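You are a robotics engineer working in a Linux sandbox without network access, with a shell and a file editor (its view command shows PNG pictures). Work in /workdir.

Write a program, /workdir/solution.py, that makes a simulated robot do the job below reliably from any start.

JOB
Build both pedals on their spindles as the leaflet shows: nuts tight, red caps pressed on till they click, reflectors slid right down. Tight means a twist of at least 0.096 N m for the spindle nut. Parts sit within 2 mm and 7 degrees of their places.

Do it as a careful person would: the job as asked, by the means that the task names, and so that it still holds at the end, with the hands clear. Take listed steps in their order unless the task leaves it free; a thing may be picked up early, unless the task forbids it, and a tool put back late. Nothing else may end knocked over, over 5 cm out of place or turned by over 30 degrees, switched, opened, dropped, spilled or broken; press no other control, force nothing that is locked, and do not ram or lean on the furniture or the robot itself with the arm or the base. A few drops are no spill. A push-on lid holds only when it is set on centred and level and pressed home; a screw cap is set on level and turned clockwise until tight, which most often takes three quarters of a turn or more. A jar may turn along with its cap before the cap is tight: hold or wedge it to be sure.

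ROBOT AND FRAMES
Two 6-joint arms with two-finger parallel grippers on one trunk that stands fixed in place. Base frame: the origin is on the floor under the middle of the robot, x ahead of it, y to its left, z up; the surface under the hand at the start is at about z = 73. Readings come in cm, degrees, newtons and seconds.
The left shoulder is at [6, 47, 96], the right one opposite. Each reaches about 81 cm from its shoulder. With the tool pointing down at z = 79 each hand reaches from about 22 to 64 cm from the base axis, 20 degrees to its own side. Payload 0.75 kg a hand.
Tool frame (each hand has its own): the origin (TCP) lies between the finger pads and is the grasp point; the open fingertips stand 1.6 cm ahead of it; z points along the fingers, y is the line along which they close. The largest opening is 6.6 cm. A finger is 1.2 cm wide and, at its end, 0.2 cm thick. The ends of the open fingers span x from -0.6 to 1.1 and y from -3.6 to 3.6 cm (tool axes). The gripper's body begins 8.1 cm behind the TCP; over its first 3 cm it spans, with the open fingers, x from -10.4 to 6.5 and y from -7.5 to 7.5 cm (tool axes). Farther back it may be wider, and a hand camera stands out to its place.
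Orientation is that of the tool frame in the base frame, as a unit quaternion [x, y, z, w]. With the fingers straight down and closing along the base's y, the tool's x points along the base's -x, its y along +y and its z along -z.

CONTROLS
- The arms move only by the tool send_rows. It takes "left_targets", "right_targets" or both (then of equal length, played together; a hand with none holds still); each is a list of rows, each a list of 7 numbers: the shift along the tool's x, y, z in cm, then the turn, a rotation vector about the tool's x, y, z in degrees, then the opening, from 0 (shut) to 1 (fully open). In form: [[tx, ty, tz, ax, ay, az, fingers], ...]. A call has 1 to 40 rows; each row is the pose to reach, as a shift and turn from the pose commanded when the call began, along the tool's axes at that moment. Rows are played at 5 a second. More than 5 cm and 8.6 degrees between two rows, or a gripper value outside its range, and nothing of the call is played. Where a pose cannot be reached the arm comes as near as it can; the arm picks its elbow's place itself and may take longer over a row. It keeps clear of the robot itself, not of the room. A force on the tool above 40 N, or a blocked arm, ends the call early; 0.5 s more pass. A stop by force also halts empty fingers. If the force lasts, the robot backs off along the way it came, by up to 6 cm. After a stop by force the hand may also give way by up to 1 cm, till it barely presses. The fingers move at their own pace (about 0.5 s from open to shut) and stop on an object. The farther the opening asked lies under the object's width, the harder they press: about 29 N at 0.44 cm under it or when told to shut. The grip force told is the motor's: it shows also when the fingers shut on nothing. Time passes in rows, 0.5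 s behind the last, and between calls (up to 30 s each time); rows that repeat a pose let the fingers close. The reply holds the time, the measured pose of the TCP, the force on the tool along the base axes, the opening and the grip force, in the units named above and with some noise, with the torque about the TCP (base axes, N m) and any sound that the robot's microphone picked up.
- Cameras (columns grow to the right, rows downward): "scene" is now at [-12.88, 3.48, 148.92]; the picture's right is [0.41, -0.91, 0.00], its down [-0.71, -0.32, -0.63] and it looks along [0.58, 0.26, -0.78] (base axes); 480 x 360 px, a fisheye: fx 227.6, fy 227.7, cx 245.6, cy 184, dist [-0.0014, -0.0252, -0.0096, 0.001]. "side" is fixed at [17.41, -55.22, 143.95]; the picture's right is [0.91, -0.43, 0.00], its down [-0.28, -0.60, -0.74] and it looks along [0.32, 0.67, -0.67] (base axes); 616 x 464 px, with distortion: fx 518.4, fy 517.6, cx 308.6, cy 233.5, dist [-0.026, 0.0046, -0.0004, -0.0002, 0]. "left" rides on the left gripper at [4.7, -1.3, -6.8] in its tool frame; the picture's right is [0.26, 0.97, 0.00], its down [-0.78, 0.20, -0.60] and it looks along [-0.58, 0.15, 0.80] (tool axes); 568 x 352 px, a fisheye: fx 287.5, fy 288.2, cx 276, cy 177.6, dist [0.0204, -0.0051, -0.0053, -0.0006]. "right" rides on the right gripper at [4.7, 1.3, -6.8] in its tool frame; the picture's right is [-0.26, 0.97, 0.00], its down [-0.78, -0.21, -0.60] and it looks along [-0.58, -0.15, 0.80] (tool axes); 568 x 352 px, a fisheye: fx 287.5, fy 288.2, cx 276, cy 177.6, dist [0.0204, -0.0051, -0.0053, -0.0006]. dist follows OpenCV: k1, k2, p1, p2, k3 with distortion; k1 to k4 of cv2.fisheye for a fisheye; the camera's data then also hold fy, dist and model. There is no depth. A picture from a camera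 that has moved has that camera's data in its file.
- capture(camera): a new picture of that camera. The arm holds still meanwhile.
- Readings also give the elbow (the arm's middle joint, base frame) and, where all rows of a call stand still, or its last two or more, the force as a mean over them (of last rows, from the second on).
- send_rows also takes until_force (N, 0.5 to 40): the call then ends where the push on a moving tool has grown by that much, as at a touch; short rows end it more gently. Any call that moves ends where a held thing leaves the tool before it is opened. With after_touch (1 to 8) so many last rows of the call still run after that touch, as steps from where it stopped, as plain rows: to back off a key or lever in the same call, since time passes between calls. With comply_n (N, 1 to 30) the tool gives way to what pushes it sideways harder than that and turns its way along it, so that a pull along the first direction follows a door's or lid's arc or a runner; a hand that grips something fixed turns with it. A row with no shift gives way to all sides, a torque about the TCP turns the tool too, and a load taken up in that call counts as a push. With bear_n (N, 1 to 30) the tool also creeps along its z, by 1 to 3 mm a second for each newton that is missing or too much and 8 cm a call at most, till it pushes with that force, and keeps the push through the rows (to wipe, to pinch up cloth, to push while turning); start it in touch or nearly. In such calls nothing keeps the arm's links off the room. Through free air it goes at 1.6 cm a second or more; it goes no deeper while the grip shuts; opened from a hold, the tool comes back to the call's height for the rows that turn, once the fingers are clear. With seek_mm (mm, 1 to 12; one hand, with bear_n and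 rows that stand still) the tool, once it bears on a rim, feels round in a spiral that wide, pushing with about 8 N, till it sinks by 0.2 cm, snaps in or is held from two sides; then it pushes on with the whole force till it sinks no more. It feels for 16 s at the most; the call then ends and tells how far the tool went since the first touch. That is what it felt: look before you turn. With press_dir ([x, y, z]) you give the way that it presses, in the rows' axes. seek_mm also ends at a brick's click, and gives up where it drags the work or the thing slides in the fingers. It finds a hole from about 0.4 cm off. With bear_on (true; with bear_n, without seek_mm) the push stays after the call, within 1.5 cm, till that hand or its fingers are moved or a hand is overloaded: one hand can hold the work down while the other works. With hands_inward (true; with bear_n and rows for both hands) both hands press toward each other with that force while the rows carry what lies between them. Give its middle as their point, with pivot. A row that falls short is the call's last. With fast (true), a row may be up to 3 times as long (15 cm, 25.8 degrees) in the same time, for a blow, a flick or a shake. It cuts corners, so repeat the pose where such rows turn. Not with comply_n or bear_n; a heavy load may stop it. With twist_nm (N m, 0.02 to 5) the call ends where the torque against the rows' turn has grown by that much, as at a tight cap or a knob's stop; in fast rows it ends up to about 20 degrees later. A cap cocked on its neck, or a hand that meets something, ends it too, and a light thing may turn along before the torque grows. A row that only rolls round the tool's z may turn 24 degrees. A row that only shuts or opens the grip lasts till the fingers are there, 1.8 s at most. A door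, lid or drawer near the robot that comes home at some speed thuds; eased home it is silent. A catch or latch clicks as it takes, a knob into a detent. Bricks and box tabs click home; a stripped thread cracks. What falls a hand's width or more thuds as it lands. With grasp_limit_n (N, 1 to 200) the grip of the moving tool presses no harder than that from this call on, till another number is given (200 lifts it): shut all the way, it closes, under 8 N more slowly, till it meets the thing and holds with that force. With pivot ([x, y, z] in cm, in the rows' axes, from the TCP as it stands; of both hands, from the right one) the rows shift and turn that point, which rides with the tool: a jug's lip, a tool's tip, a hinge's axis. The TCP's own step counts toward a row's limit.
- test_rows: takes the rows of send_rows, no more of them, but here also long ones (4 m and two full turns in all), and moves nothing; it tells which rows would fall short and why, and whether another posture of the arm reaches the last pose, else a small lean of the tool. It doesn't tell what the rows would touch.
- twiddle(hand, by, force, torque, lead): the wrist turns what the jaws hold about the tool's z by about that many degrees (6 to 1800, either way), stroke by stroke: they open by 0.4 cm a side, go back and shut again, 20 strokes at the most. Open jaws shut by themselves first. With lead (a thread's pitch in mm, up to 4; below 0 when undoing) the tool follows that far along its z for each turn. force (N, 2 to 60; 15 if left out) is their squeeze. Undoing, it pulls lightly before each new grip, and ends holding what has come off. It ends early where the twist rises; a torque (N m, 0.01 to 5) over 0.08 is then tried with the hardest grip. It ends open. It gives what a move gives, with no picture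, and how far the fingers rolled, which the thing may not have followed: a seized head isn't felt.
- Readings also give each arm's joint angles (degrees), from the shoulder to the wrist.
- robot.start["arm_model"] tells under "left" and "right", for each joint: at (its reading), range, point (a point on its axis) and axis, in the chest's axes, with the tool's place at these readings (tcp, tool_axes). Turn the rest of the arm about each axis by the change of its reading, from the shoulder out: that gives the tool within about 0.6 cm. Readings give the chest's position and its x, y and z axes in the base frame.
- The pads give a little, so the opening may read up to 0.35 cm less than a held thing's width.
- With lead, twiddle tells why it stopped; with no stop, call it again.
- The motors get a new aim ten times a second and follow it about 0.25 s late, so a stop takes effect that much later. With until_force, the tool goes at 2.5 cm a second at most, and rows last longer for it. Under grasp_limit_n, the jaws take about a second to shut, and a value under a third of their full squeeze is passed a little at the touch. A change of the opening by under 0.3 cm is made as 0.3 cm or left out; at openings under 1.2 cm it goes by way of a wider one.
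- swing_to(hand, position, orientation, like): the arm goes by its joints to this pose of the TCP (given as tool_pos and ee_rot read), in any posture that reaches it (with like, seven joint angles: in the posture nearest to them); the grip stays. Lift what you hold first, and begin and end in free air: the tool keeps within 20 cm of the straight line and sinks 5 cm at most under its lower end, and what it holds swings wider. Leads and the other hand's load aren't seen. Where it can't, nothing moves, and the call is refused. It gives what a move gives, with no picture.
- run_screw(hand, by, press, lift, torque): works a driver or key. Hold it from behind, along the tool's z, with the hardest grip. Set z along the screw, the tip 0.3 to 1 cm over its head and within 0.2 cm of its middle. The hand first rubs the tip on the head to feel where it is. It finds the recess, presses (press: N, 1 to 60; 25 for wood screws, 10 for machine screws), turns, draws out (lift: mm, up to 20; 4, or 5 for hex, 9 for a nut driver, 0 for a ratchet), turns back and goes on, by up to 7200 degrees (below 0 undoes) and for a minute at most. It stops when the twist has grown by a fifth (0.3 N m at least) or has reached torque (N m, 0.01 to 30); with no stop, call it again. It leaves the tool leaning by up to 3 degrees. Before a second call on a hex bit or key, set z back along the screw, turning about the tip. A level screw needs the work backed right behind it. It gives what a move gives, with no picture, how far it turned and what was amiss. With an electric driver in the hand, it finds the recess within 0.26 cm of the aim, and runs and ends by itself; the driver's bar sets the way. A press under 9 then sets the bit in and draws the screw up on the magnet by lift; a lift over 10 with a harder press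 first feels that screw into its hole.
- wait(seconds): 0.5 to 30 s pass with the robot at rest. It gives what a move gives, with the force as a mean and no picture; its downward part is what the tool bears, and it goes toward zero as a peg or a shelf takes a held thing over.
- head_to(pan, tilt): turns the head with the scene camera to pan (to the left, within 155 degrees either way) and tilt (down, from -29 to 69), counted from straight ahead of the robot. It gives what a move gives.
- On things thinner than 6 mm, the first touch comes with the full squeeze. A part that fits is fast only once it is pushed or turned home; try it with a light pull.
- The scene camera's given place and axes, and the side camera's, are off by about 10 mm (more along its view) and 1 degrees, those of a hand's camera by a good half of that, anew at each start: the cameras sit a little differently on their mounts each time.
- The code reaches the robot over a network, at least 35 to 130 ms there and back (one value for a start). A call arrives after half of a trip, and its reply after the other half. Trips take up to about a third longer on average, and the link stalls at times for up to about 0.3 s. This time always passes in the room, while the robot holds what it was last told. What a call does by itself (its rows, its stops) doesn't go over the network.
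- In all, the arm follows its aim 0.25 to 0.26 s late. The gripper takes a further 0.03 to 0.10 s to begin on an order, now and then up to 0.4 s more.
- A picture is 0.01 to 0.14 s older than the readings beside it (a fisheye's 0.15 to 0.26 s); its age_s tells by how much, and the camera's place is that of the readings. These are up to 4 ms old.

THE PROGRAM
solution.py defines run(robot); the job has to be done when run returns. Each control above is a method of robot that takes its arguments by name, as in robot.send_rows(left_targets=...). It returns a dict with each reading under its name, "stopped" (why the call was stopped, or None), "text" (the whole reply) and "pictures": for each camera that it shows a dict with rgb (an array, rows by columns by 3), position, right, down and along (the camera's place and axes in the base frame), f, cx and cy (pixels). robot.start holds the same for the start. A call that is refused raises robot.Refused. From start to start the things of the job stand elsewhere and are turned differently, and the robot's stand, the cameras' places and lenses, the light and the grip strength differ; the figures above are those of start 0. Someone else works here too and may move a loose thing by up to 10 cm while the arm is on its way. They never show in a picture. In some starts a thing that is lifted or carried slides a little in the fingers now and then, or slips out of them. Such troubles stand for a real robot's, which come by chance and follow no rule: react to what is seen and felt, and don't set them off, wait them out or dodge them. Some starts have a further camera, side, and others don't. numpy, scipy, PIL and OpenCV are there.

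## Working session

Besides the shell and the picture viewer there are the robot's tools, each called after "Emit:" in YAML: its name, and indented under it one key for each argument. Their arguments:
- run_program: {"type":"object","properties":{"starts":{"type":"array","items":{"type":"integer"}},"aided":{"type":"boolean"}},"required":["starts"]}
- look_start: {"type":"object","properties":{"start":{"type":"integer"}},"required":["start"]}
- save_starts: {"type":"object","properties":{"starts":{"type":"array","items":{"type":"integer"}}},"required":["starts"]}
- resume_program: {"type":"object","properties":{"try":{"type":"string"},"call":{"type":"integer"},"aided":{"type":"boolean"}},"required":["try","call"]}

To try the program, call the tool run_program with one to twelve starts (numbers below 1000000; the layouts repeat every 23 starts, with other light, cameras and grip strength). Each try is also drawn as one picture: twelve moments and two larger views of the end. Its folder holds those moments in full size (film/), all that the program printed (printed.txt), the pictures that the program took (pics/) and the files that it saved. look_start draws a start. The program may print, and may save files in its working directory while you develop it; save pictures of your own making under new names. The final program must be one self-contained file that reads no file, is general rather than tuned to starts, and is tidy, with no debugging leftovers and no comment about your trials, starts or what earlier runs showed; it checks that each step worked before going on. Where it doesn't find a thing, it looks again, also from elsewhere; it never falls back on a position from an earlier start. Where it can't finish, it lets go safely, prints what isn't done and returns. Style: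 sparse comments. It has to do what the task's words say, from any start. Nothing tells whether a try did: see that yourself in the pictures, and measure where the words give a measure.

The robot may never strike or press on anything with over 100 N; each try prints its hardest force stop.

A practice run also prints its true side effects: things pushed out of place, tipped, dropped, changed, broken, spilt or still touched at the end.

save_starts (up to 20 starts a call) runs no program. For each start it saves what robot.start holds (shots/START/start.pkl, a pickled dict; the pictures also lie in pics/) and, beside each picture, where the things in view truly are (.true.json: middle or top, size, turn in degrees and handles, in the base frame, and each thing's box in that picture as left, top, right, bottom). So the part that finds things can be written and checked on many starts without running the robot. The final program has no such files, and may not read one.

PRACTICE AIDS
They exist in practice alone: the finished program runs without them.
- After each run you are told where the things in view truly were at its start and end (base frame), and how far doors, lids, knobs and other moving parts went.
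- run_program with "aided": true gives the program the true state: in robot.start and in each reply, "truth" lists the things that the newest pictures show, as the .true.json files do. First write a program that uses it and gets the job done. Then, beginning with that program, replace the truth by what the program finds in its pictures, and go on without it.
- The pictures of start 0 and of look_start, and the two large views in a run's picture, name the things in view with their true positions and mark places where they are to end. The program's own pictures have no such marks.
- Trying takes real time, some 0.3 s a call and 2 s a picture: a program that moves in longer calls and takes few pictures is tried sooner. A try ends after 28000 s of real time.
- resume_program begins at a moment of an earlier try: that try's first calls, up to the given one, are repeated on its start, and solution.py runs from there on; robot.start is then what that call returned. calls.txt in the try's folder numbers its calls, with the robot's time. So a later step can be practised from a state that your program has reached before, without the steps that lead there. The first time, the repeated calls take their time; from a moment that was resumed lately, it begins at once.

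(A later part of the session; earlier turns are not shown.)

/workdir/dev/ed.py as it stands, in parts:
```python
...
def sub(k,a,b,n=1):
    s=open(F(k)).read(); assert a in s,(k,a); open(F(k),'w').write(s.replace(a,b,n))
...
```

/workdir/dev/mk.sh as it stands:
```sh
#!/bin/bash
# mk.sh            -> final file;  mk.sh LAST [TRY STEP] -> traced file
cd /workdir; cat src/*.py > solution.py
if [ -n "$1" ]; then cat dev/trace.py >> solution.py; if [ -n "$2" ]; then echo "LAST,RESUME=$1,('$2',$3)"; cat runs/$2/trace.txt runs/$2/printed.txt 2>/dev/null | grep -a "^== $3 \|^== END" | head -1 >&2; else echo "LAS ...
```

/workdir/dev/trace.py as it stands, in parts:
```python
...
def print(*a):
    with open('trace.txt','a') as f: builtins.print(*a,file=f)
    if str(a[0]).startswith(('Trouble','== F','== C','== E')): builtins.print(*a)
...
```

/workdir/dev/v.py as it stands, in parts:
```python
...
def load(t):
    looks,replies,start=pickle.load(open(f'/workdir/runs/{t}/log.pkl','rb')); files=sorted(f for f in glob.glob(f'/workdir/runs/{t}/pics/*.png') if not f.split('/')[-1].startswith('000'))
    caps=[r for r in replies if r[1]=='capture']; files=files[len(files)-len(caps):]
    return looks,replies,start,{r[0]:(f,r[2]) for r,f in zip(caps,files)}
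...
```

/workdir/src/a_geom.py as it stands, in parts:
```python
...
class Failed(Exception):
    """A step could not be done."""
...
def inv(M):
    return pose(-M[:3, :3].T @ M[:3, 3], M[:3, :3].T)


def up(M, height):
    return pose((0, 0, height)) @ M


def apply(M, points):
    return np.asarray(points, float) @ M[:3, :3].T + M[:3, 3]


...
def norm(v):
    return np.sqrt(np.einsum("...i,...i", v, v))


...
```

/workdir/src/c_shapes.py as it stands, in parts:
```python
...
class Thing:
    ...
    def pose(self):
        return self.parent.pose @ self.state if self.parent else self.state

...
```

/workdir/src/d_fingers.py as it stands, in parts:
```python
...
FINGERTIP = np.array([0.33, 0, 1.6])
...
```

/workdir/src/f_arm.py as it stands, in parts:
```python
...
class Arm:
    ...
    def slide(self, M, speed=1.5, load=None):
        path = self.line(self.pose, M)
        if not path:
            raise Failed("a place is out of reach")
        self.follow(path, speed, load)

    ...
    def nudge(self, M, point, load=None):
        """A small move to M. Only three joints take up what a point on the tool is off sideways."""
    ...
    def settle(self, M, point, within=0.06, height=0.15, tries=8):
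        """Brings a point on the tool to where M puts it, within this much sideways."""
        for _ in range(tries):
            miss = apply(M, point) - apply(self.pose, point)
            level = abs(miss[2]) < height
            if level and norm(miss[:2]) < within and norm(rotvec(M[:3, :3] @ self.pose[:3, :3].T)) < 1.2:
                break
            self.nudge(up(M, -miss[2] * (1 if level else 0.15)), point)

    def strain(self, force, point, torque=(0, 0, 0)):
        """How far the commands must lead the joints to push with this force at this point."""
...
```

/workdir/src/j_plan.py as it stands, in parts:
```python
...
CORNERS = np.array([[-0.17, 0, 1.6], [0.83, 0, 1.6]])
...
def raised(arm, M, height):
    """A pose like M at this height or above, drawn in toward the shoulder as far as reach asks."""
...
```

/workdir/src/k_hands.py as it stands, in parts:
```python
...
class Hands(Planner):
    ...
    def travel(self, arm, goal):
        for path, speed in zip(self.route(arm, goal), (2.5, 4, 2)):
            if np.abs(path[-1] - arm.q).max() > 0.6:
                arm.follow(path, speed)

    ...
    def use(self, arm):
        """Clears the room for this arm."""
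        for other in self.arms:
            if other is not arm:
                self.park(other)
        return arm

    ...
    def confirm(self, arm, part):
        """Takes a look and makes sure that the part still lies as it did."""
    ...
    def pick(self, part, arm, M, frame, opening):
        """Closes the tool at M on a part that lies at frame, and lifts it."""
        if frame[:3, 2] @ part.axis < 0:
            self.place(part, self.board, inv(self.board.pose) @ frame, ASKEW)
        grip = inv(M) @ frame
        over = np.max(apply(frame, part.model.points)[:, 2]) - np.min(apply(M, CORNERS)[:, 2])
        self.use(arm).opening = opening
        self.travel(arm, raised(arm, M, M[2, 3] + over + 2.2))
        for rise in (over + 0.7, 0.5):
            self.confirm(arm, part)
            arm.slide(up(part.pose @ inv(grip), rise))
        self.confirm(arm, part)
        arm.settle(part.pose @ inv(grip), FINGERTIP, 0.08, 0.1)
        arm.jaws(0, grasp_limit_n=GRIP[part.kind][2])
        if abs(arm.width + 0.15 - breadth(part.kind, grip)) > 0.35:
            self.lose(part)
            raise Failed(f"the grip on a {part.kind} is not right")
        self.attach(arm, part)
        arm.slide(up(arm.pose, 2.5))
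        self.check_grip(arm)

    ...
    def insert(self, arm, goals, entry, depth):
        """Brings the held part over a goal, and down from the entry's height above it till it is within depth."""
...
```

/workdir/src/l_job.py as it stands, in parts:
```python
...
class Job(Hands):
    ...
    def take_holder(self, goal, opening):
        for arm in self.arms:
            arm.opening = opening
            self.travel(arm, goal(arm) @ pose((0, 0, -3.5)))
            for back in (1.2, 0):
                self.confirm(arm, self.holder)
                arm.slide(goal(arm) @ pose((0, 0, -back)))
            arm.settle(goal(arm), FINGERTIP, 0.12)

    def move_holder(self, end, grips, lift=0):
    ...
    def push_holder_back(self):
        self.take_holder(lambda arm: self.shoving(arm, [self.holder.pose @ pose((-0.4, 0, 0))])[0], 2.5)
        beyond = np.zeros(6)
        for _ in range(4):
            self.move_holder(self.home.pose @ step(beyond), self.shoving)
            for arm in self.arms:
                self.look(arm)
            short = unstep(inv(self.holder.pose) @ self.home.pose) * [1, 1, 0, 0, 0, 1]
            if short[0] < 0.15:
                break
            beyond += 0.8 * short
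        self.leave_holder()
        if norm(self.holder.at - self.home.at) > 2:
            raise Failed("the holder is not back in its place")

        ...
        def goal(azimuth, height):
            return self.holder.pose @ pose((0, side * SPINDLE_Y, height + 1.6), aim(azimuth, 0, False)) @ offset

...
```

```bash
cd /workdir; cut -c1-190 runs/044_start9/trace.txt | head -260
```

```text
== 7 the left nut call 435 cpu 1
435 pick ('nut[-2.76 19.95  0.01] t[-0.  0.] y0', 'left', 'tilt 10 az -40 flip 1 open 3.6')
440   look l b0.74 h0.67 0.82 nut[-2.76 19.95  0.  ] t[-0.  0.] y0 [err[ 0.1 -0.   0.1] T0 z0.0 Y-76]
443   look l b0.92 h0.75 0.68 nut[-2.76 19.96  0.  ] t[-0.  0.] y0 [err[0.1 0.  0.1] T0 z0.0 Y-76]
446   look l b0.94 h0.62 0.66 nut[-2.75 19.96  0.  ] t[-0.  0.] y0 [err[0.1 0.  0.1] T0 z0.0 Y-76]
451   attach 1.66
454   look l b0.69 h- 0.61 nut[-2.66 19.72  2.64] t[-1.  1.] y0 [err[ 0.1 -0.  -0. ] T0 z2.6 Y-76] in[-0.   -0.    1.99]
459   look l b0.74 h0.58 0.52 nut[ 0.04  6.17 11.77] t[0. 0.] y-170 [err[ 0. -0.  0.] T1 z11.7 Y114] in[-0.   -0.    1.98] LOW:nut0.41
465   look l b0.82 h0.52 0.68 nut[-0.02  6.25 11.38] t[0. 0.] y-170 [err[-0.  -0.1  0. ] T1 z11.4 Y114] in[-0.01 -0.    1.99] LOW:bearing0.39 LOW:nut0.41
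473   look l b0.85 h0.58 0.72 nut[-0.02  6.23 11.13] t[1. 0.] y-170 [err[-0.  -0.1 -0. ] T1 z11.1 Y114] in[-0.01 -0.    2.  ] LOW:nut0.38
477   sink 0.01 off[0 0] at[-0.02 -0.02] F[-2.5  1.7  2.3]
481   look l b0.82 h0.60 0.98 nut[-0.01  6.18 10.43] t[-0. -0.] y-170 [err[ 0.1 -0.   0.1] T0 z10.4 Y114] LOW:bearing0.00 LOW:nut0.32
481 approach nut[-0.01  6.18 10.43] t[-0. -0.] y-170
486   look l b0.84 h0.82 0.96 nut[-0.01  6.19 10.41] t[-0.  0.] y-170 [err[ 0.1 -0.   0.1] T0 z10.4 Y114] LOW:nut0.38
489   look l b0.82 h0.62 0.91 nut[-0.01  6.18 10.41] t[-1.  0.] y-170 [err[ 0.1 -0.   0.1] T0 z10.4 Y114] LOW:nut0.39
496   stroke (False, np.float64(-168.0), [0.02, -0.01, 0.03], 1.68)
501   stroke (False, np.float64(-168.0), [0.14, 0.17, 0.02], 1.64)
505   look l b0.45 h0.72 0.65 nut[-0.01  6.18 10.23] t[-0.  0.] y-170 [err[-0. -0. -0.] T0 z10.2 Y162] LOW:bearing0.35
507   stroke (False, np.float64(-168.0), [0.11, 0.2, 0.0], 1.68)
516   stroke (False, np.float64(-168.0), [-0.18, -0.18, 0.04], 1.66)
522   stroke (False, np.float64(-168.0), [-0.01, -0.24, 0.0], 1.68)
526   look l b0.50 h0.69 0.86 nut[-0.01  6.19  9.95] t[-0. -0.] y-170 [err[-0. -0.  0.] T0 z9.9 Y-122]
529   stroke (False, np.float64(-168.0), [0.05, -0.09, 0.04], 1.66)
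533    # send_rows ['stopped in row 17 (left hand): the torque grew by the amount asked; the commanded pose is now the measured one']
535   stroke (True, np.float64(4.0), [-0.04, -0.08, 0.21], 1.66)
539   look l b0.80 h0.88 0.97 nut[-0.01  6.18  9.8 ] t[-0. -0.] y-170 [err[-0.  -0.   0.1] T0 z9.8 Y127] LOW:nut0.38
== 8 the right nut call 539 cpu 4
539 lose nut
544   look r b0.81 h0.60 - nut[-0.01  6.18  9.8 ] t[-0. -0.] y-170 [err[-0.  -0.   0.1] T0 z9.8 Y127]
549   look r b0.92 h0.92 - nut[-0.01  6.19  9.8 ] t[-0. -0.] y-170 [err[-0.  -0.   0.1] T0 z9.8 Y127]
552   look r b0.94 h0.55 - nut[-0.01  6.19  9.8 ] t[-0. -0.] y-170 [err[-0.  -0.   0.1] T0 z9.8 Y127] LOW:bearing0.15
552   recover ['cap[ -1.63 -18.68  -0.01] t[-0.  0.] y0 [err[-0.2 -0.1 -0. ] T0 z0.0 Y-90]', 'cap[ 3.81 29.13  0.  ] t[-0. -0.] y1 [err[ 0. -0.  0.] T0 z0.0 Y134]', 'nut[ -5.33 -15.55  -1.19
552 pick ('nut[ -5.33 -15.55  -1.19] t[-0. -0.] y0', 'right', 'tilt 10 az -180 flip 1 open 3.6')
555   look r b0.90 h0.71 0.81 nut[ -5.34 -15.54  -1.19] t[-0. -0.] y0 [err[-0.1 -0.   0.1] T0 z-1.2 Y113]
558   look r b0.89 h0.70 0.88 nut[ -5.34 -15.54  -1.19] t[-0. -0.] y0 [err[-0.1 -0.   0.1] T0 z-1.2 Y113]
561   look r b0.86 h0.81 0.89 nut[ -5.35 -15.53  -1.19] t[-0. -0.] y0 [err[-0.1 -0.   0.1] T0 z-1.2 Y113]
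570 lose nut
Trouble: the grip on a nut is not right
577   look r b0.94 h0.75 - nut[ -5.35 -15.53  -1.19] t[-0. -0.] y0 [err[-0.  -0.   0.1] T0 z-1.2 Y113]
580   look r b0.77 h0.75 - nut[ -5.35 -15.54  -1.19] t[-0. -0.] y0 [err[-0.  -0.   0.1] T0 z-1.2 Y113]
580   recover ['cap[ -1.62 -18.68  -0.01] t[0. 0.] y0 [err[-0.  -0.1 -0. ] T0 z0.0 Y-90]', 'cap[ 3.82 29.13  0.  ] t[-0. -0.] y1 [err[ 0.1 -0.   0. ] T0 z0.0 Y134]', 'nut[ -5.49 -15.15  -1.1
580 lose nut
583   look r b0.81 h0.64 - nut[ -5.49 -15.15  -1.18] t26 y-60 [err[-0.1  0.2  0. ] T0 z-1.2 Y113]
588   look r b0.95 h0.83 - nut[ -5.5  -15.15  -1.18] t26 y-60 [err[-0.1  0.2  0. ] T0 z-1.2 Y113]
591   look r b0.93 h0.68 - nut[ -5.5  -15.15  -1.18] t26 y-60 [err[-0.1  0.2  0. ] T0 z-1.2 Y113] LOW:reflector0.19
591   recover ['cap[ -1.63 -18.69  -0.02] t[0. 0.] y0 [err[-0.1 -0.1 -0. ] T0 z0.0 Y-90]', 'cap[ 3.82 29.13  0.  ] t[-0. -0.] y1 [err[ 0.1 -0.   0. ] T0 z0.0 Y134]', 'nut[ -5.34 -15.55  -1.1
591 pick ('nut[ -5.34 -15.55  -1.19] t[-0.  0.] y0', 'right', 'tilt 10 az -180 flip 1 open 3.6')
594   look r b0.87 h0.67 0.84 nut[ -5.36 -15.53  -1.19] t[-0.  0.] y0 [err[-0.  -0.   0.1] T0 z-1.2 Y113]
597   look r b0.86 h0.76 0.88 nut[ -5.37 -15.54  -1.19] t[-0.  0.] y0 [err[-0.  -0.   0.1] T0 z-1.2 Y113]
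600   look r b0.82 h0.82 0.84 nut[ -5.37 -15.55  -1.19] t[-0.  0.] y0 [err[-0.  -0.1  0.1] T0 z-1.2 Y113]
602   attach 1.64
605   look r b0.95 h0.70 0.77 nut[ -5.32 -15.37   1.41] t[ 0. -0.] y-0 [err[-0.1 -0.1 -0. ] T1 z1.5 Y113] in[0.01 0.   1.93]
610   look r b0.85 h0.96 0.50 nut[-0.05 -6.24 11.5 ] t[1. 1.] y30 [err[-0.1 -0.1 -0.1] T1 z11.5 Y143] in[0.01 0.01 1.92]
616   look r b0.85 h0.93 0.61 nut[ 0.03 -6.13 11.28] t[1. 0.] y30 [err[ 0.  -0.  -0.1] T0 z11.3 Y143] in[0.01 0.01 1.92]
619   look r b0.80 h0.90 0.75 nut[ 0.09 -6.12 10.99] t[0. 0.] y30 [err[-0.  -0.  -0.1] T0 z11.0 Y143] in[0.01 0.01 1.92] LOW:bearing0.22
625   sink -0.07 off[0 0] at[0.   0.02] F[-0.4 -0.2  8.3]
629   look r b0.87 h0.98 0.82 nut[ 0.01 -6.18 10.38] t[0. 0.] y30 [err[0. 0. 0.] T0 z10.4 Y143] LOW:bearing0.00
629 approach nut[ 0.01 -6.18 10.38] t[0. 0.] y30
634   look r b0.92 h1.00 0.89 nut[ 0.01 -6.18 10.37] t[-0.  0.] y30 [err[0. 0. 0.] T0 z10.4 Y143]
637   look r b0.89 h0.91 0.84 nut[ 0.02 -6.18 10.38] t[-0. -0.] y30 [err[0. 0. 0.] T0 z10.4 Y143]
647   stroke (False, np.float64(168.0), [0.23, -0.13, 0.04], 1.64)
651   stroke (False, np.float64(168.0), [0.14, -0.01, 0.04], 1.68)
655   look r b0.81 h0.91 0.81 nut[ 0.02 -6.18 10.29] t[-0. -0.] y30 [err[0. 0. 0.] T0 z10.2 Y-168]
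661   stroke (False, np.float64(168.0), [0.16, 0.09, 0.04], 1.66)
665   stroke (False, np.float64(167.0), [-0.2, 0.27, 0.03], 1.68)
670   stroke (False, np.float64(167.0), [-0.14, -0.12, 0.03], 1.64)
674   look r b0.83 h0.88 0.76 nut[ 0.02 -6.18  9.99] t[-0.  0.] y30 [err[0. 0. 0.] T0 z9.9 Y-91] LOW:bearing0.00
678   stroke (False, np.float64(168.0), [0.02, 0.13, -0.01], 1.66)
684    # send_rows ['stopped in row 15 (right hand): the torque grew by the amount asked; the commanded pose is now the measured on']
686   stroke (True, np.float64(-29.0), [-0.09, -0.01, 0.2], 1.68)
690   look r b0.84 h1.00 1.00 nut[ 0.02 -6.18  9.74] t[-0.  0.] y30 [err[ 0.  0. -0.] T0 z9.8 Y159] LOW:bearing0.00
== 9 the left cap call 690 cpu 11
690 lose cap
695   look l b0.87 h0.65 - nut[ 0.02 -6.18  9.74] t[-0.  0.] y30 [err[ 0.  0. -0.] T0 z9.8 Y159]
698   look l b0.96 h- - nut[ 0.02 -6.18  9.74] t[-0.  0.] y30 [err[ 0.  0. -0.] T0 z9.8 Y159] LOW:reflector0.17
701   look l b0.90 h0.86 - nut[ 0.02 -6.18  9.74] t[-0.  0.] y30 [err[ 0.  0. -0.] T0 z9.8 Y159]
701   recover ['cap[ -1.63 -18.69  -0.02] t[0. 0.] y0 [err[-0.1 -0.1 -0. ] T0 z0.0 Y-90]', 'cap[ 3.83 29.13 -0.01] t[-0.  0.] y0 [err[ 0.1 -0.  -0. ] T0 z0.0 Y134]']
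701 pick ('cap[ 3.83 29.13 -0.01] t[-0.  0.] y0', 'left', 'tilt 10 az -20 flip 1 open 4.4')
705   look l b0.91 h- 1.00 cap[ 3.79 29.15 -0.01] t[-0.  0.] y0 [err[ 0.1 -0.  -0. ] T0 z0.0 Y134]
708   look l b0.92 h- 1.00 cap[ 3.79 29.15 -0.02] t[-0.  0.] y0 [err[ 0.1 -0.  -0. ] T0 z0.0 Y134]
711   look l b0.84 h- 0.89 cap[ 3.8  29.15 -0.02] t[-0.  0.] y0 [err[ 0.1 -0.  -0. ] T0 z0.0 Y134]
713   attach 2.56
716   look l b0.90 h- 0.98 cap[ 3.82 29.17  2.33] t[-0. -0.] y0 [err[ 0.1 -0.   0. ] T0 z2.3 Y134] in[-0.01 -0.    2.54]
721   look l b0.83 h0.57 0.96 cap[-0.21  6.3  11.56] t[ 1. -0.] y180 [err[0.  0.  0.1] T1 z11.5 Y-47] in[-0.01 -0.    2.54]
724   look l b0.83 h0.55 0.93 cap[-0.05  6.3  11.11] t[ 1. -0.] y180 [err[ 0.1 -0.1  0. ] T1 z11.1 Y-47] in[-0.01 -0.    2.53]
729   look l b0.83 h0.60 0.91 cap[-0.02  6.19 10.99] t[0. 0.] y180 [err[ 0.1 -0.1 -0. ] T1 z11.0 Y-47] in[-0.01 -0.    2.53]
734   sink 0.13 off[0 0] at[-0.06  0.04] F[-3.3  2.4  3.2]
738   look l b0.85 h0.59 0.99 cap[-0.03  6.18  9.11] t[ 0. -0.] y-180 [err[ 0.1 -0.  -0.1] T0 z9.1 Y-44]
738 approach cap[-0.03  6.18  9.11] t[ 0. -0.] y-180
741   look l b0.82 h0.81 0.97 cap[-0.03  6.17  9.1 ] t[ 0. -0.] y-180 [err[ 0.1 -0.  -0.1] T0 z9.1 Y-44]
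744   look l b0.86 h0.77 0.98 cap[-0.04  6.17  9.1 ] t[ 0. -0.] y180 [err[ 0.1 -0.  -0.1] T0 z9.1 Y-44]
748     push [ 0.04 -0.02] z 11.50 [ 2.2 -2.4  3.7]
749     push [-0.04 -0.02] z 11.36 [-9.3  8.8  1. ]
750     push [-0.02 -0.04] z 11.34 [-10.7  10.9   2.3]
751     push [-0.01  0.01] z 11.37 [ 5.3 -7.6  1.1]
752     push [0.02 0.01] z 11.33 [ 5.  -4.1 16.1]
753     push [ 0.04 -0.02] z 11.32 [ 7.9 -7.1 17.8]
754     push [ 0.04 -0.02] z 11.31 [ 0.  -0.3 17.7]
755    # send_rows ['heard: snap']
755     push [0.   0.02] z 11.22 [-2.2  3.6 16.8]
758   look l b0.87 h0.75 0.98 cap[-0.03  6.19  8.94] t[-0.  0.] y-0 [err[ 0.1 -0.1 -0.1] T0 z9.0 Y-44]
== 10 the right cap call 758 cpu 13
758 lose cap
763   look r b0.98 h0.62 - cap[-0.03  6.19  8.94] t[-0.  0.] y-0 [err[ 0.1 -0.1 -0.1] T0 z9.0 Y-44]
766   look r b1.00 h- - cap[-0.03  6.19  8.94] t[-0.  0.] y-0 [err[ 0.1 -0.1 -0.1] T0 z9.0 Y-44]
769   look r b0.93 h0.67 - cap[-0.03  6.19  8.94] t[-0.  0.] y-0 [err[ 0.1 -0.1 -0.1] T0 z9.0 Y-44]
769   recover ['cap[ -1.66 -18.66  -0.03] t[-0.  0.] y0 [err[-0.1 -0.  -0. ] T0 z0.0 Y-90]']
769 pick ('cap[ -1.66 -18.66  -0.03] t[-0.  0.] y0', 'right', 'tilt 10 az 40 flip 1 open 4.4')
772   look r b1.00 h0.60 0.96 cap[ -1.65 -18.69  -0.03] t[-0.  0.] y0 [err[-0.1 -0.1 -0. ] T0 z0.0 Y-90]
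775   look r b1.00 h0.67 0.96 cap[ -1.64 -18.69  -0.04] t[-0.  0.] y0 [err[-0.1 -0.1 -0. ] T0 z0.0 Y-90]
778   look r b1.00 h0.75 1.00 cap[ -1.64 -18.69  -0.04] t[-0.  0.] y0 [err[-0.1 -0.1 -0. ] T0 z0.0 Y-90]
780   attach 2.56
783   look r b1.00 h- 1.00 cap[ -1.58 -18.77   2.27] t[1. 0.] y0 [err[ 0. -0. -0.] T0 z2.3 Y-90] in[-0.03  0.01  2.71]
788   look r b0.82 h0.97 0.98 cap[-0.16 -6.19 11.53] t[0. 0.] y170 [err[-0.1 -0.1 -0.1] T1 z11.6 Y80] in[-0.03  0.01  2.7 ]
793   look r b0.86 h0.95 0.94 cap[-0.04 -6.16 11.31] t[ 0. -0.] y170 [err[-0.  -0.1 -0.1] T0 z11.4 Y79] in[-0.02  0.01  2.71]
797   look r b0.79 h0.98 1.00 cap[ 0.04 -6.13 11.02] t[-0. -0.] y170 [err[-0.1 -0.  -0.1] T0 z11.1 Y79] in[-0.02  0.01  2.71]
803   sink 0.06 off[0 0] at[-0.01  0.01] F[-3.1 -3.4  1.9]
807   look r b0.79 h0.99 0.92 cap[ 0.04 -6.19  8.99] t[-0.  0.] y170 [err[-0.1  0.  -0.2] T0 z9.1 Y78]
807 approach cap[ 0.04 -6.19  8.99] t[-0.  0.] y170
810   look r b0.94 h0.88 0.88 cap[ 0.05 -6.19  9.03] t[-0. -0.] y170 [err[-0.1  0.  -0.2] T0 z9.1 Y78]
813   look r b0.94 h0.90 1.00 cap[ 0.05 -6.2   9.03] t[-0.  0.] y170 [err[-0.1  0.  -0.2] T0 z9.1 Y78]
816     push [0.02 0.02] z 11.37 [3.  2.6 4.8]
817     push [0.05 0.04] z 11.35 [ 6.1  7.6 11.6]
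818     push [0.05 0.04] z 11.34 [ 3.1  4.1 12.6]
819     push [-0.01 -0.02] z 11.37 [8.9 9.7 8.8]
820     push [ 0.03 -0.01] z 11.34 [ 2.9  2.8 19.3]
821    # send_rows ['heard: snap']
821     push [-0.   -0.02] z 11.23 [ 0.2 -0.5 22.2]
824   look r b0.93 h0.88 0.75 cap[ 0.02 -6.2   8.96] t[0. 0.] y0 [err[-0.1  0.  -0. ] T0 z9.0 Y78]
== 11 the left inner reflector call 824 cpu 16
824 pick ('ref[ 8.48 34.29  0.  ] t[0. 0.] y91', 'left', 'tilt 15 az -180 flip 1 open 2.4')
830   look l b0.72 h0.57 0.71 ref[ 8.48 34.29  0.  ] t[0. 0.] y91 [err[ 0.2 -0.1  0. ] T0 z0.0 Y-90]
833   look l b0.77 h0.53 0.76 ref[ 8.48 34.29  0.  ] t[0. 0.] y91 [err[ 0.2 -0.1  0. ] T0 z0.0 Y-90]
836   look l b0.72 h0.61 0.89 ref[ 8.48 34.29  0.  ] t[0. 0.] y91 [err[ 0.2 -0.1  0. ] T0 z0.0 Y-90]
838   attach 0.44
841   look l b0.74 h0.55 0.71 ref[ 8.67 34.23  2.61] t[-0.  0.] y90 [err[ 0.1 -0.   0. ] T0 z2.6 Y-91] in[-1.12 -0.01  5.74]
846   look l b0.94 h0.75 1.00 ref[-0.08  2.29  9.55] t[ 0. -0.] y90 [err[-0. -0.  0.] T1 z9.5 Y-91] in[-1.09 -0.05  5.73]
856   look l b0.93 h0.79 1.00 ref[-0.06  2.37  9.09] t[0. 0.] y90 [err[-0. -0. -0.] T1 z9.1 Y-91] in[-1.09 -0.05  5.73]
860   look l b0.92 h0.74 0.89 ref[-0.1   2.37  8.98] t[0. 0.] y90 [err[-0. -0. -0.] T1 z9.0 Y-91] in[-1.09 -0.06  5.73]
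876   sink -0.01 off[0 0] at[-0.05  0.01] F[ 1.3 -1.3  2.2]
880   look l b0.91 h0.77 0.87 ref[-0.01  2.28  3.28] t[ 0. -0.] y92 [err[ 0. -0. -0.] T0 z3.3 Y-91]
== 12 the left outer reflector call 880 cpu 18
880 pick ('ref[ 8.54 28.79  0.01] t[ 0. -0.] y91', 'left', 'tilt 5 az -179 flip 1 open 2.4')
884   look l b0.72 h0.58 0.88 ref[ 8.54 28.79  0.01] t[ 0. -0.] y91 [err[ 0.2 -0.1  0. ] T0 z0.0 Y-90]
887   look l b0.72 h0.59 0.83 ref[ 8.54 28.79  0.01] t[ 0. -0.] y91 [err[ 0.2 -0.1  0. ] T0 z0.0 Y-90]
890   look l b0.73 h0.51 0.93 ref[ 8.54 28.79  0.01] t[ 0. -0.] y91 [err[ 0.2 -0.1  0. ] T0 z0.0 Y-90]
893   attach 0.44
896   look l b0.67 h0.59 0.74 ref[ 8.75 28.71  2.71] t[-0.  0.] y91 [err[ 0.2 -0.1  0. ] T0 z2.7 Y-90] in[-0.14 -0.04  5.89]
901   look l b0.91 h0.52 0.84 ref[-0.18 10.19  9.56] t[ 0. -0.] y90 [err[ 0.1 -0.  -0. ] T1 z9.6 Y-91] in[-0.14 -0.05  5.87]
909   look l b0.94 h0.64 0.80 ref[-0.12 10.01  9.18] t[0. 0.] y89 [err[ 0.1 -0.1  0.1] T1 z9.1 Y-91] in[-0.15 -0.06  5.87]
916   look l b0.94 h0.62 0.87 ref[ 0.03 10.09  9.15] t[1. 1.] y90 [err[ 0.  -0.1  0.1] T1 z9.1 Y-90] in[-0.14 -0.06  5.87] LOW:body0.33
929   sink -0.23 off[0 0] at[-0.02  0.02] F[-7.7  6.8  1.2]
933   look l b0.96 h0.54 0.38 ref[-0.02 10.09  3.28] t[-0.  0.] y90 [err[ 0.1 -0.1 -0. ] T0 z3.3 Y-92] LOW:body0.39
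== 13 the right inner reflector call 933 cpu 19
933 pick ('ref[  9.27 -25.72  -0.01] t[ 0. -0.] y91', 'right', 'tilt 15 az -179 flip 1 open 2.4')
940   look r b0.79 h- 0.96 ref[  9.27 -25.72  -0.01] t[ 0. -0.] y91 [err[-0.1 -0.1 -0. ] T0 z0.0 Y-90]
943   look r b0.71 h- 0.90 ref[  9.27 -25.72  -0.01] t[ 0. -0.] y91 [err[-0.1 -0.1 -0. ] T0 z0.0 Y-90]
946   look r b0.71 h- 0.92 ref[  9.27 -25.72  -0.01] t[ 0. -0.] y91 [err[-0.1 -0.1 -0. ] T0 z0.0 Y-90]
948   attach 0.44
951   look r b0.65 h- 0.87 ref[  9.29 -25.65   2.59] t[-0.  0.] y91 [err[-0.1 -0.1 -0. ] T0 z2.6 Y-90] in[-0.98 -0.03  5.75]
956   look r b0.91 h0.91 0.88 ref[-0.16 -2.36  9.42] t[0. 0.] y90 [err[ 0. -0.  0.] T1 z9.4 Y-91] in[-0.97 -0.04  5.75] LOW:reflector0.32
966   look r b0.91 h0.86 1.00 ref[ 0.02 -2.42  9.22] t[ 0. -0.] y90 [err[-0. -0.  0.] T1 z9.2 Y-91] in[-0.96 -0.04  5.75] LOW:reflector0.35
972   look r b0.95 h0.91 1.00 ref[-0.03 -2.3   8.91] t[ 0. -0.] y90 [err[-0.1 -0.1  0. ] T1 z8.9 Y-91] in[-0.96 -0.05  5.75]
993   sink -0.06 off[0 0] at[ 0.04 -0.04] F[3.  2.5 3.4]
997   look r b0.89 h0.86 1.00 ref[ 0.   -2.31  3.29] t[-0. -0.] y89 [err[-0. -0. -0.] T0 z3.3 Y-91]
== 14 the right outer reflector call 997 cpu 21
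997 pick ('ref[  9.18 -20.21  -0.01] t[-0. -0.] y91', 'right', 'tilt 5 az -180 flip 1 open 2.4')
1002   look r b0.68 h0.47 0.91 ref[  9.18 -20.21  -0.01] t[-0.  0.] y91 [err[-0.1  0.  -0. ] T0 z0.0 Y-90]
1005   look r b0.69 h0.06 0.85 ref[  9.18 -20.21  -0.01] t[-0.  0.] y91 [err[-0.1  0.  -0. ] T0 z0.0 Y-90] LOW:holder0.06
1008   look r b0.65 h- 0.94 ref[  9.18 -20.21  -0.01] t[-0.  0.] y91 [err[-0.1  0.  -0. ] T0 z0.0 Y-90]
1013   attach 0.44
1016   look r b0.63 h0.29 0.96 ref[  9.24 -20.15   2.58] t[-0.  0.] y91 [err[-0.  0. -0.] T0 z2.6 Y-90] in[-0.21 -0.03  5.78] LOW:holder0.29
1021   look r b0.98 h0.82 0.75 ref[ -0.05 -10.18   9.77] t[0. 1.] y90 [err[-0.1  0.  -0. ] T0 z9.8 Y-91] in[-0.21 -0.03  5.78]
1024   look r b0.98 h0.82 0.77 ref[  0.09 -10.16   9.27] t[-0.  1.] y90 [err[-0.1  0.1 -0. ] T0 z9.3 Y-90] in[-0.21 -0.03  5.79]
1027   look r b0.98 h0.83 0.65 ref[  0.04 -10.11   8.92] t[-0.  1.] y90 [err[-0.1  0.  -0.1] T0 z9.0 Y-90] in[-0.21 -0.04  5.79] LOW:body0.39
1040   sink 0.10 off[0 0] at[ 0.01 -0.05] F[0.7 0.2 3. ]
1044   look r b0.98 h0.90 1.00 ref[  0.05 -10.1    3.2 ] t[0. 0.] y90 [err[-0.1  0.  -0.1] T0 z3.3 Y-90] LOW:body0.40
== 15 pushing the holder back call 1044 cpu 22
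1044 take_holder hol[0. 0. 0.] t[-0.  0.] y0
1047   look l b1.00 h0.68 0.68 hol[0. 0. 0.] t[-0.  0.] y0
1050   look l b1.00 h0.74 0.74 hol[0. 0. 0.] t[-0.  0.] y0
1064   look r b0.94 h0.87 0.87 hol[0. 0. 0.] t[-0.  0.] y0
1067   look r b1.00 h0.94 0.94 hol[0. 0. 0.] t[-0.  0.] y0
1077    # send_rows ['stopped in row 5 (right hand): the force on the tool passed its limit at 40 N (the readings are from after the']
Trouble: stopped in row 5 (right hand): the force on the tool passed its limit at 40 N (the readings are from after the stop); the commanded pose is now the measured one
1081 take_holder hol[0. 0. 0.] t[-0.  0.] y0
1086   look l b0.90 h1.00 1.00 hol[0. 0. 0.] t[-0.  0.] y0
1089   look l b0.71 h0.79 0.79 hol[0. 0. 0.] t[-0.  0.] y0
1095   look r b1.00 h0.81 0.81 hol[0. 0. 0.] t[-0.  0.] y0
1098   look r b- h0.88 0.88 hol[0. 0. 0.] t[-0.  0.] y0
1110   look l b0.96 h0.60 0.60 hol[0. 0. 0.] t[-0. -0.] y0
1112   look r b0.95 h0.66 0.66 hol[0. 0. 0.] t[-0. -0.] y0
1115   look l b0.94 h0.84 0.84 hol[0. 0. 0.] t[-0. -0.] y0
1117   look r b0.80 h0.72 0.72 hol[0. 0. 0.] t[-0. -0.] y0
1120   look l b0.98 h0.59 0.59 hol[0. 0. 0.] t[-0. -0.] y0
1123   look r b1.00 h0.77 0.77 hol[0. 0. 0.] t[-0. -0.] y0
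1131   look l b0.82 h0.78 0.78 hol[0. 0. 0.] t[-0. -0.] y0
1138   look r b0.81 h0.75 0.75 hol[0. 0. 0.] t[-0. -0.] y0
1138   leave_holder (array([-0.09, -0.1 ,  0.  ,  0.  , -0.  ,  1.11]), [([58.4, 4.4, 79.6], -89.0)])
== END call 1138 cpu 25
```

View /workdir/runs/044_start9/film.png

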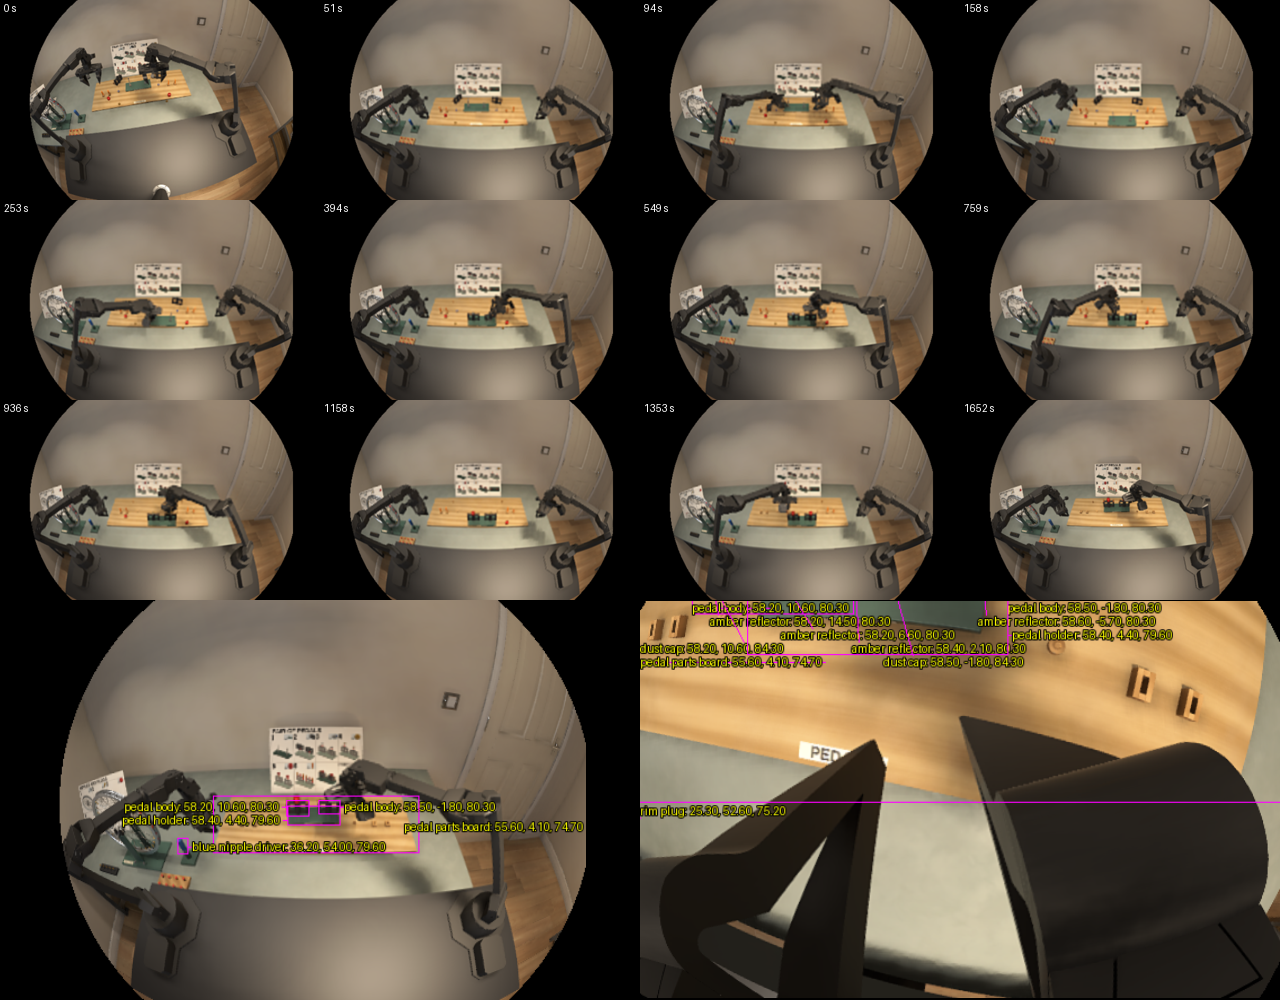

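```bash
cd /workdir/dev; cat v.py | head -60; cat > r.py <<'E'
# r.py TRY a b [hand] -> readings
import sys,pickle,numpy as np
sys.path.insert(0,'/workdir/dev')
from v import load
np.set_printoptions(precision=2,suppress=True,linewidth=200)
looks,replies,start=pickle.load(open(f'/workdir/runs/{sys.argv[1]}/log.pkl','rb'))
for n,name,r in replies:
    if int(sys.argv[2])<=n<=int(sys.argv[3]) and 'time' in r:
        print(n,name[:5],r['time'],*[f"| {h[0]} {r[h+'_tool_pos']} F{r[h+'_force']} w{r[h+'_width']} g{r[h+'_grip_force']}"+(f" q{r[h+'_joint angles']}" if len(sys.argv)>5 else '') for h in ('left','right') if len(sys.argv)<5 or h[0] in sys.argv[4]])
E
sed -i 's/^from v import load$//' r.py; python r.py 044_start9 558 573 r; python r.py 044_start9 1066 1081;  python r.py 044_start9 1099 1123
```

```text
# v.py TRY call[:kind[:radius]] ...   overlays of the estimate on the program's pictures
from pm import *
def load(t):
    looks,replies,start=pickle.load(open(f'/workdir/runs/{t}/log.pkl','rb')); files=sorted(f for f in glob.glob(f'/workdir/runs/{t}/pics/*.png') if not f.split('/')[-1].startswith('000'))
    caps=[r for r in replies if r[1]=='capture']; files=files[len(files)-len(caps):]
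    return looks,replies,start,{r[0]:(f,r[2]) for r,f in zip(caps,files)}
def view(L,n):
    l=min(L[0],key=lambda l:abs(l[0]-n)); f,r=L[3][l[0]]; v=View({**r['pictures'][l[1]],'rgb':cv2.imread(f)[...,::-1]}); v.pose=l[2]; v.hidden=finger_mask(v,l[3],l[4]); v.truth=r.get('truth')
    return v,[Thing(k,M) for k,M in l[5]],l
if __name__=='__main__':
    L=load(sys.argv[1]); ims=[]
    for a in sys.argv[2:]:
        a=a.split(':'); v,T,l=view(L,int(a[0])); raw=a[-1]=='raw'
        if len(a)>1 and a[1]!='raw':
            r=int(a[2]) if len(a)>2 and a[2]!='raw' else 70; t=min((t for t in T if t.kind.startswith(a[1])),key=lambda t:norm(t.middle-v.pose[:3,3])); im=wire(v,[] if raw else T,around(v,t.middle,r),210/r)
        else:
            im=wire(v,[] if raw else T,(0,0,568,352),1); im[cv2.morphologyEx(v.hidden.astype(np.uint8),cv2.MORPH_GRADIENT,np.ones((2,2)))>0]=(255,0,255)
        cv2.putText(im,str(l[0]),(3,14),0,.5,(255,255,255)); ims.append(im)
    sheet(ims,1300//max(i.shape[1] for i in ims))
559 send_ 842.2 | r [38.74, -15.29, 75.63] F[0.1, -2.1, 7.5] w3.52 g0.0
560 send_ 842.9 | r [38.74, -15.27, 75.63] F[0.2, -0.7, 0.6] w3.56 g0.0
562 send_ 845.0 | r [38.79, -15.2, 75.63] F[-10.4, -7.3, 14.3] w3.62 g1.6
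563 send_ 845.8 | r [38.8, -15.19, 75.63] F[-6.4, -5.6, 15.9] w3.62 g1.7
564 send_ 846.5 | r [38.8, -15.19, 75.63] F[-7.6, -7.4, 18.3] w3.62 g2.0
565 send_ 847.3 | r [38.81, -15.19, 75.63] F[-8.2, -7.7, 19.4] w3.62 g0.9
566 send_ 848.0 | r [38.81, -15.19, 75.63] F[-9.4, -8.4, 20.8] w3.62 g1.6
567 send_ 848.8 | r [38.81, -15.19, 75.63] F[-9.1, -8.8, 21.3] w3.62 g1.4
568 send_ 849.5 | r [38.81, -15.18, 75.62] F[-9.7, -8.5, 19.6] w3.62 g1.8
569 send_ 850.3 | r [38.81, -15.18, 75.62] F[-8.9, -7.7, 20.6] w3.62 g1.5
570 send_ 851.5 | r [38.85, -15.17, 75.63] F[0.7, 0.3, 3.9] w0.0 g20.2
571 send_ 852.5 | r [38.86, -15.13, 75.63] F[0.8, 0.0, 0.7] w0.0 g20.0
572 send_ 853.4 | r [38.85, -15.11, 75.68] F[0.0, -0.9, -0.4] w0.0 g21.3
573 send_ 854.6 | r [38.83, -15.04, 75.65] F[1.2, -0.6, 0.2] w1.2 g0.1
1066 send_ 1555.0 | l [40.66, 10.52, 77.07] F[-2.3, 5.9, 14.5] w2.56 g0.4 | r [39.69, -11.27, 77.48] F[-2.8, -2.9, -0.9] w2.54 g0.0
1068 send_ 1556.1 | l [40.66, 10.52, 77.06] F[-1.2, 5.6, 15.2] w2.56 g1.2 | r [40.17, -10.93, 76.84] F[-8.0, -10.1, 9.2] w2.52 g0.0
1069 send_ 1557.0 | l [40.67, 10.52, 77.06] F[-0.7, 6.1, 14.8] w2.56 g1.0 | r [40.38, -10.86, 76.88] F[-3.2, -6.3, 8.5] w2.56 g0.1
1070 send_ 1558.0 | l [40.67, 10.52, 77.06] F[-1.3, 6.2, 14.5] w2.56 g0.2 | r [40.38, -10.86, 76.87] F[-2.4, -5.3, 10.7] w2.56 g0.1
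1071 send_ 1558.8 | l [40.67, 10.52, 77.06] F[-1.3, 4.4, 14.1] w2.56 g0.7 | r [40.38, -10.86, 76.87] F[-2.7, -4.8, 11.0] w2.56 g0.6
1072 send_ 1559.5 | l [40.67, 10.52, 77.06] F[-2.3, 4.8, 14.3] w2.56 g0.4 | r [40.38, -10.86, 76.88] F[-3.4, -5.3, 10.5] w2.56 g0.8
1073 send_ 1560.3 | l [40.67, 10.52, 77.06] F[-1.9, 5.8, 14.3] w2.56 g0.9 | r [40.38, -10.86, 76.88] F[-3.6, -6.6, 10.7] w2.56 g1.1
1074 send_ 1561.0 | l [40.67, 10.52, 77.06] F[-1.5, 5.7, 14.1] w2.56 g1.5 | r [40.38, -10.85, 76.88] F[-2.9, -6.5, 12.0] w2.56 g1.0
1075 send_ 1561.8 | l [40.67, 10.52, 77.06] F[-2.2, 6.1, 14.7] w2.56 g0.6 | r [40.38, -10.85, 76.88] F[-2.8, -7.7, 12.0] w2.56 g1.2
1076 send_ 1562.5 | l [40.67, 10.52, 77.06] F[-2.5, 5.2, 15.3] w2.56 g0.7 | r [40.36, -10.88, 76.88] F[-2.9, -5.3, 10.1] w2.56 g1.1
1077 send_ 1564.0 | l [41.04, 10.49, 77.08] F[0.2, 0.1, 8.1] w2.72 g4.8 | r [40.96, -10.41, 77.05] F[0.2, 1.1, 5.7] w2.68 g3.4
1078 swing 1564.8 | l [41.02, 10.48, 77.1] F[-4.3, 3.7, 4.3] w2.66 g3.7 | r [40.95, -10.4, 77.06] F[-1.5, -0.5, 4.8] w2.64 g3.6
1079 swing 1565.5 | l [41.0, 10.48, 77.12] F[-4.1, 3.2, 1.3] w2.58 g1.8 | r [40.94, -10.39, 77.07] F[-1.4, -2.0, 4.2] w2.64 g2.3
1080 send_ 1566.5 | l [41.0, 10.46, 77.13] F[-3.0, 3.3, 0.9] w2.56 g1.1 | r [40.94, -10.39, 77.08] F[-1.1, -1.6, 3.2] w2.6 g2.1
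1081 send_ 1567.4 | l [41.01, 10.44, 77.14] F[-2.7, 1.5, 0.9] w2.56 g0.4 | r [40.93, -10.38, 77.08] F[-2.6, -3.3, 3.5] w2.58 g1.3
1099 send_ 1585.0 | l [40.34, 10.8, 76.01] F[-2.3, 5.7, 3.5] w2.56 g1.1 | r [39.94, -11.11, 76.06] F[-4.9, -4.6, 3.2] w2.54 g0.1
1100 send_ 1587.4 | l [40.37, 10.79, 76.01] F[-3.6, 6.6, 2.8] w2.56 g0.6 | r [40.15, -11.08, 76.1] F[6.8, 2.1, -4.3] w2.56 g0.3
1101 send_ 1588.4 | l [40.37, 10.79, 76.01] F[-3.1, 5.9, 3.5] w2.56 g0.8 | r [40.09, -11.08, 76.18] F[5.7, 2.5, -7.1] w2.56 g0.8
1102 send_ 1590.0 | l [40.38, 10.79, 76.0] F[-2.1, 6.5, 3.2] w2.56 g1.1 | r [40.1, -11.09, 76.2] F[-0.3, -1.3, 0.4] w2.56 g1.0
1103 send_ 1590.7 | l [40.38, 10.79, 75.99] F[-2.4, 6.8, 4.0] w2.56 g0.4 | r [40.1, -11.09, 76.2] F[0.2, -2.0, 0.8] w2.56 g0.8
1104 send_ 1591.5 | l [40.39, 10.79, 75.99] F[-2.3, 5.5, 3.0] w2.56 g1.1 | r [40.1, -11.09, 76.2] F[2.0, -1.2, -0.5] w2.56 g0.6
1105 send_ 1592.2 | l [40.39, 10.79, 75.98] F[-2.7, 6.0, 3.4] w2.56 g0.5 | r [40.1, -11.09, 76.2] F[3.0, -0.7, -0.4] w2.56 g0.0
1106 send_ 1593.0 | l [40.39, 10.79, 75.98] F[-1.7, 4.6, 2.3] w2.56 g0.2 | r [40.1, -11.09, 76.2] F[2.5, 0.2, 0.0] w2.56 g0.1
1107 send_ 1593.8 | l [40.4, 10.79, 75.97] F[-2.6, 6.1, 4.7] w2.56 g0.9 | r [40.1, -11.09, 76.2] F[-1.2, -4.0, -1.0] w2.56 g0.9
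1108 send_ 1600.1 | l [53.78, 15.41, 75.91] F[-14.6, 5.2, 6.7] w2.62 g2.6 | r [54.02, -6.99, 75.76] F[-19.5, -15.4, 9.6] w2.66 g4.0
1109 send_ 1601.1 | l [53.79, 15.4, 75.91] F[2.3, -1.0, 1.5] w2.58 g1.5 | r [54.06, -6.98, 75.76] F[-20.5, -16.3, 9.6] w2.68 g3.8
1111 send_ 1602.0 | l [53.79, 15.4, 75.92] F[3.2, -0.5, 1.4] w2.58 g1.5 | r [54.06, -6.97, 75.77] F[0.8, 0.4, 6.8] w2.68 g3.4
1113 send_ 1603.5 | l [54.15, 15.61, 75.91] F[-15.2, 4.8, 5.1] w2.64 g3.2 | r [54.45, -6.73, 75.78] F[-19.5, -17.4, 9.7] w2.68 g4.1
1114 send_ 1604.3 | l [54.16, 15.6, 75.91] F[4.6, -2.0, 2.7] w2.64 g2.9 | r [54.45, -6.73, 75.78] F[-17.9, -17.1, 8.9] w2.68 g3.3
1116 send_ 1605.2 | l [54.16, 15.6, 75.91] F[4.1, -1.4, 3.8] w2.64 g2.6 | r [54.45, -6.73, 75.79] F[-1.4, -1.4, 4.7] w2.68 g3.5
1118 send_ 1606.7 | l [53.36, 17.24, 79.43] F[8.1, -4.3, -5.1] w2.54 g0.1 | r [54.44, -6.73, 75.79] F[-1.6, -2.6, 4.8] w2.68 g4.0
1119 send_ 1607.5 | l [53.3, 17.27, 79.38] F[-2.0, 1.4, -0.5] w2.54 g0.1 | r [54.44, -6.73, 75.8] F[-0.9, -1.6, 3.7] w2.68 g4.2
1121 send_ 1608.9 | l [53.32, 17.26, 79.4] F[-1.8, 0.7, -0.9] w2.54 g0.0 | r [53.43, -8.29, 79.02] F[9.1, 7.2, -3.6] w2.54 g0.1
1122 send_ 1609.7 | l [53.32, 17.25, 79.41] F[0.6, 0.2, -1.3] w2.54 g0.1 | r [53.39, -8.34, 79.0] F[-1.6, -2.0, 0.2] w2.54 g0.1
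```

```bash
cd /workdir/dev; cat ed.py; python - <<'E'
from ed import *
sub('k','''        over = np.max(apply(frame, part.model.points)[:, 2]) - np.min(apply(M, CORNERS)[:, 2])
        self.use(arm).opening = opening
        self.travel(arm, raised(arm, M, M[2, 3] + over + 2.2))
        for rise in (over + 0.7, 0.5):
            self.confirm(arm, part)
            arm.slide(up(part.pose @ inv(grip), rise))
        self.confirm(arm, part)
        arm.settle(part.pose @ inv(grip), FINGERTIP, 0.08, 0.1)
''','''        over = max(np.max(apply(frame, part.model.points)[:, 2]) - np.min(apply(M, CORNERS)[:, 2]), 1.1)
        self.use(arm).opening = opening
        self.travel(arm, raised(arm, M, M[2, 3] + over + 2.2))
        self.confirm(arm, part)
        arm.slide(up(part.pose @ inv(grip), over + 0.7))
        self.confirm(arm, part)
        arm.settle(up(part.pose @ inv(grip), over + 0.4), FINGERTIP, 0.1, 0.3, 4)
        for rise in np.arange(over, 0.2, -0.4):
            arm.nudge(up(part.pose @ inv(grip), rise), FINGERTIP)
        self.confirm(arm, part)
        if arm.settle(part.pose @ inv(grip), FINGERTIP, 0.08, 0.1, 6) > 0.35:
            raise Failed(f"the fingers do not get down to a {part.kind}")
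''')
sub('f','''within this much sideways."""
        for _ in range(tries):''','''within this much sideways. Returns the miss."""
        for _ in range(tries):''')
sub('f','''(1 if level else 0.15)), point)
''','''(1 if level else 0.15)), point)
        return norm(apply(M, point) - apply(self.pose, point))
''')
sub('l','''            arm.settle(goal(arm), FINGERTIP, 0.12)
''','''            if arm.settle(goal(arm), FINGERTIP, 0.12, tries=5) > 0.5:
                raise Failed("the fingers do not get down to the holder")
''')
sub('l','pose((-0.4, 0, 0))','pose((-1.2, 0, 0))')
E
./mk.sh 99
```

```text
import glob
def F(k): return glob.glob(f'/workdir/src/{k}_*.py')[0] if len(k)==1 else '/workdir/'+k
def sub(k,a,b,n=1):
    s=open(F(k)).read(); assert a in s,(k,a); open(F(k),'w').write(s.replace(a,b,n))
def cut(k,a,b,new):
    s=open(F(k)).read(); i=s.index(a); j=s.index(b,i); open(F(k),'w').write(s[:i]+new+s[j:])
```

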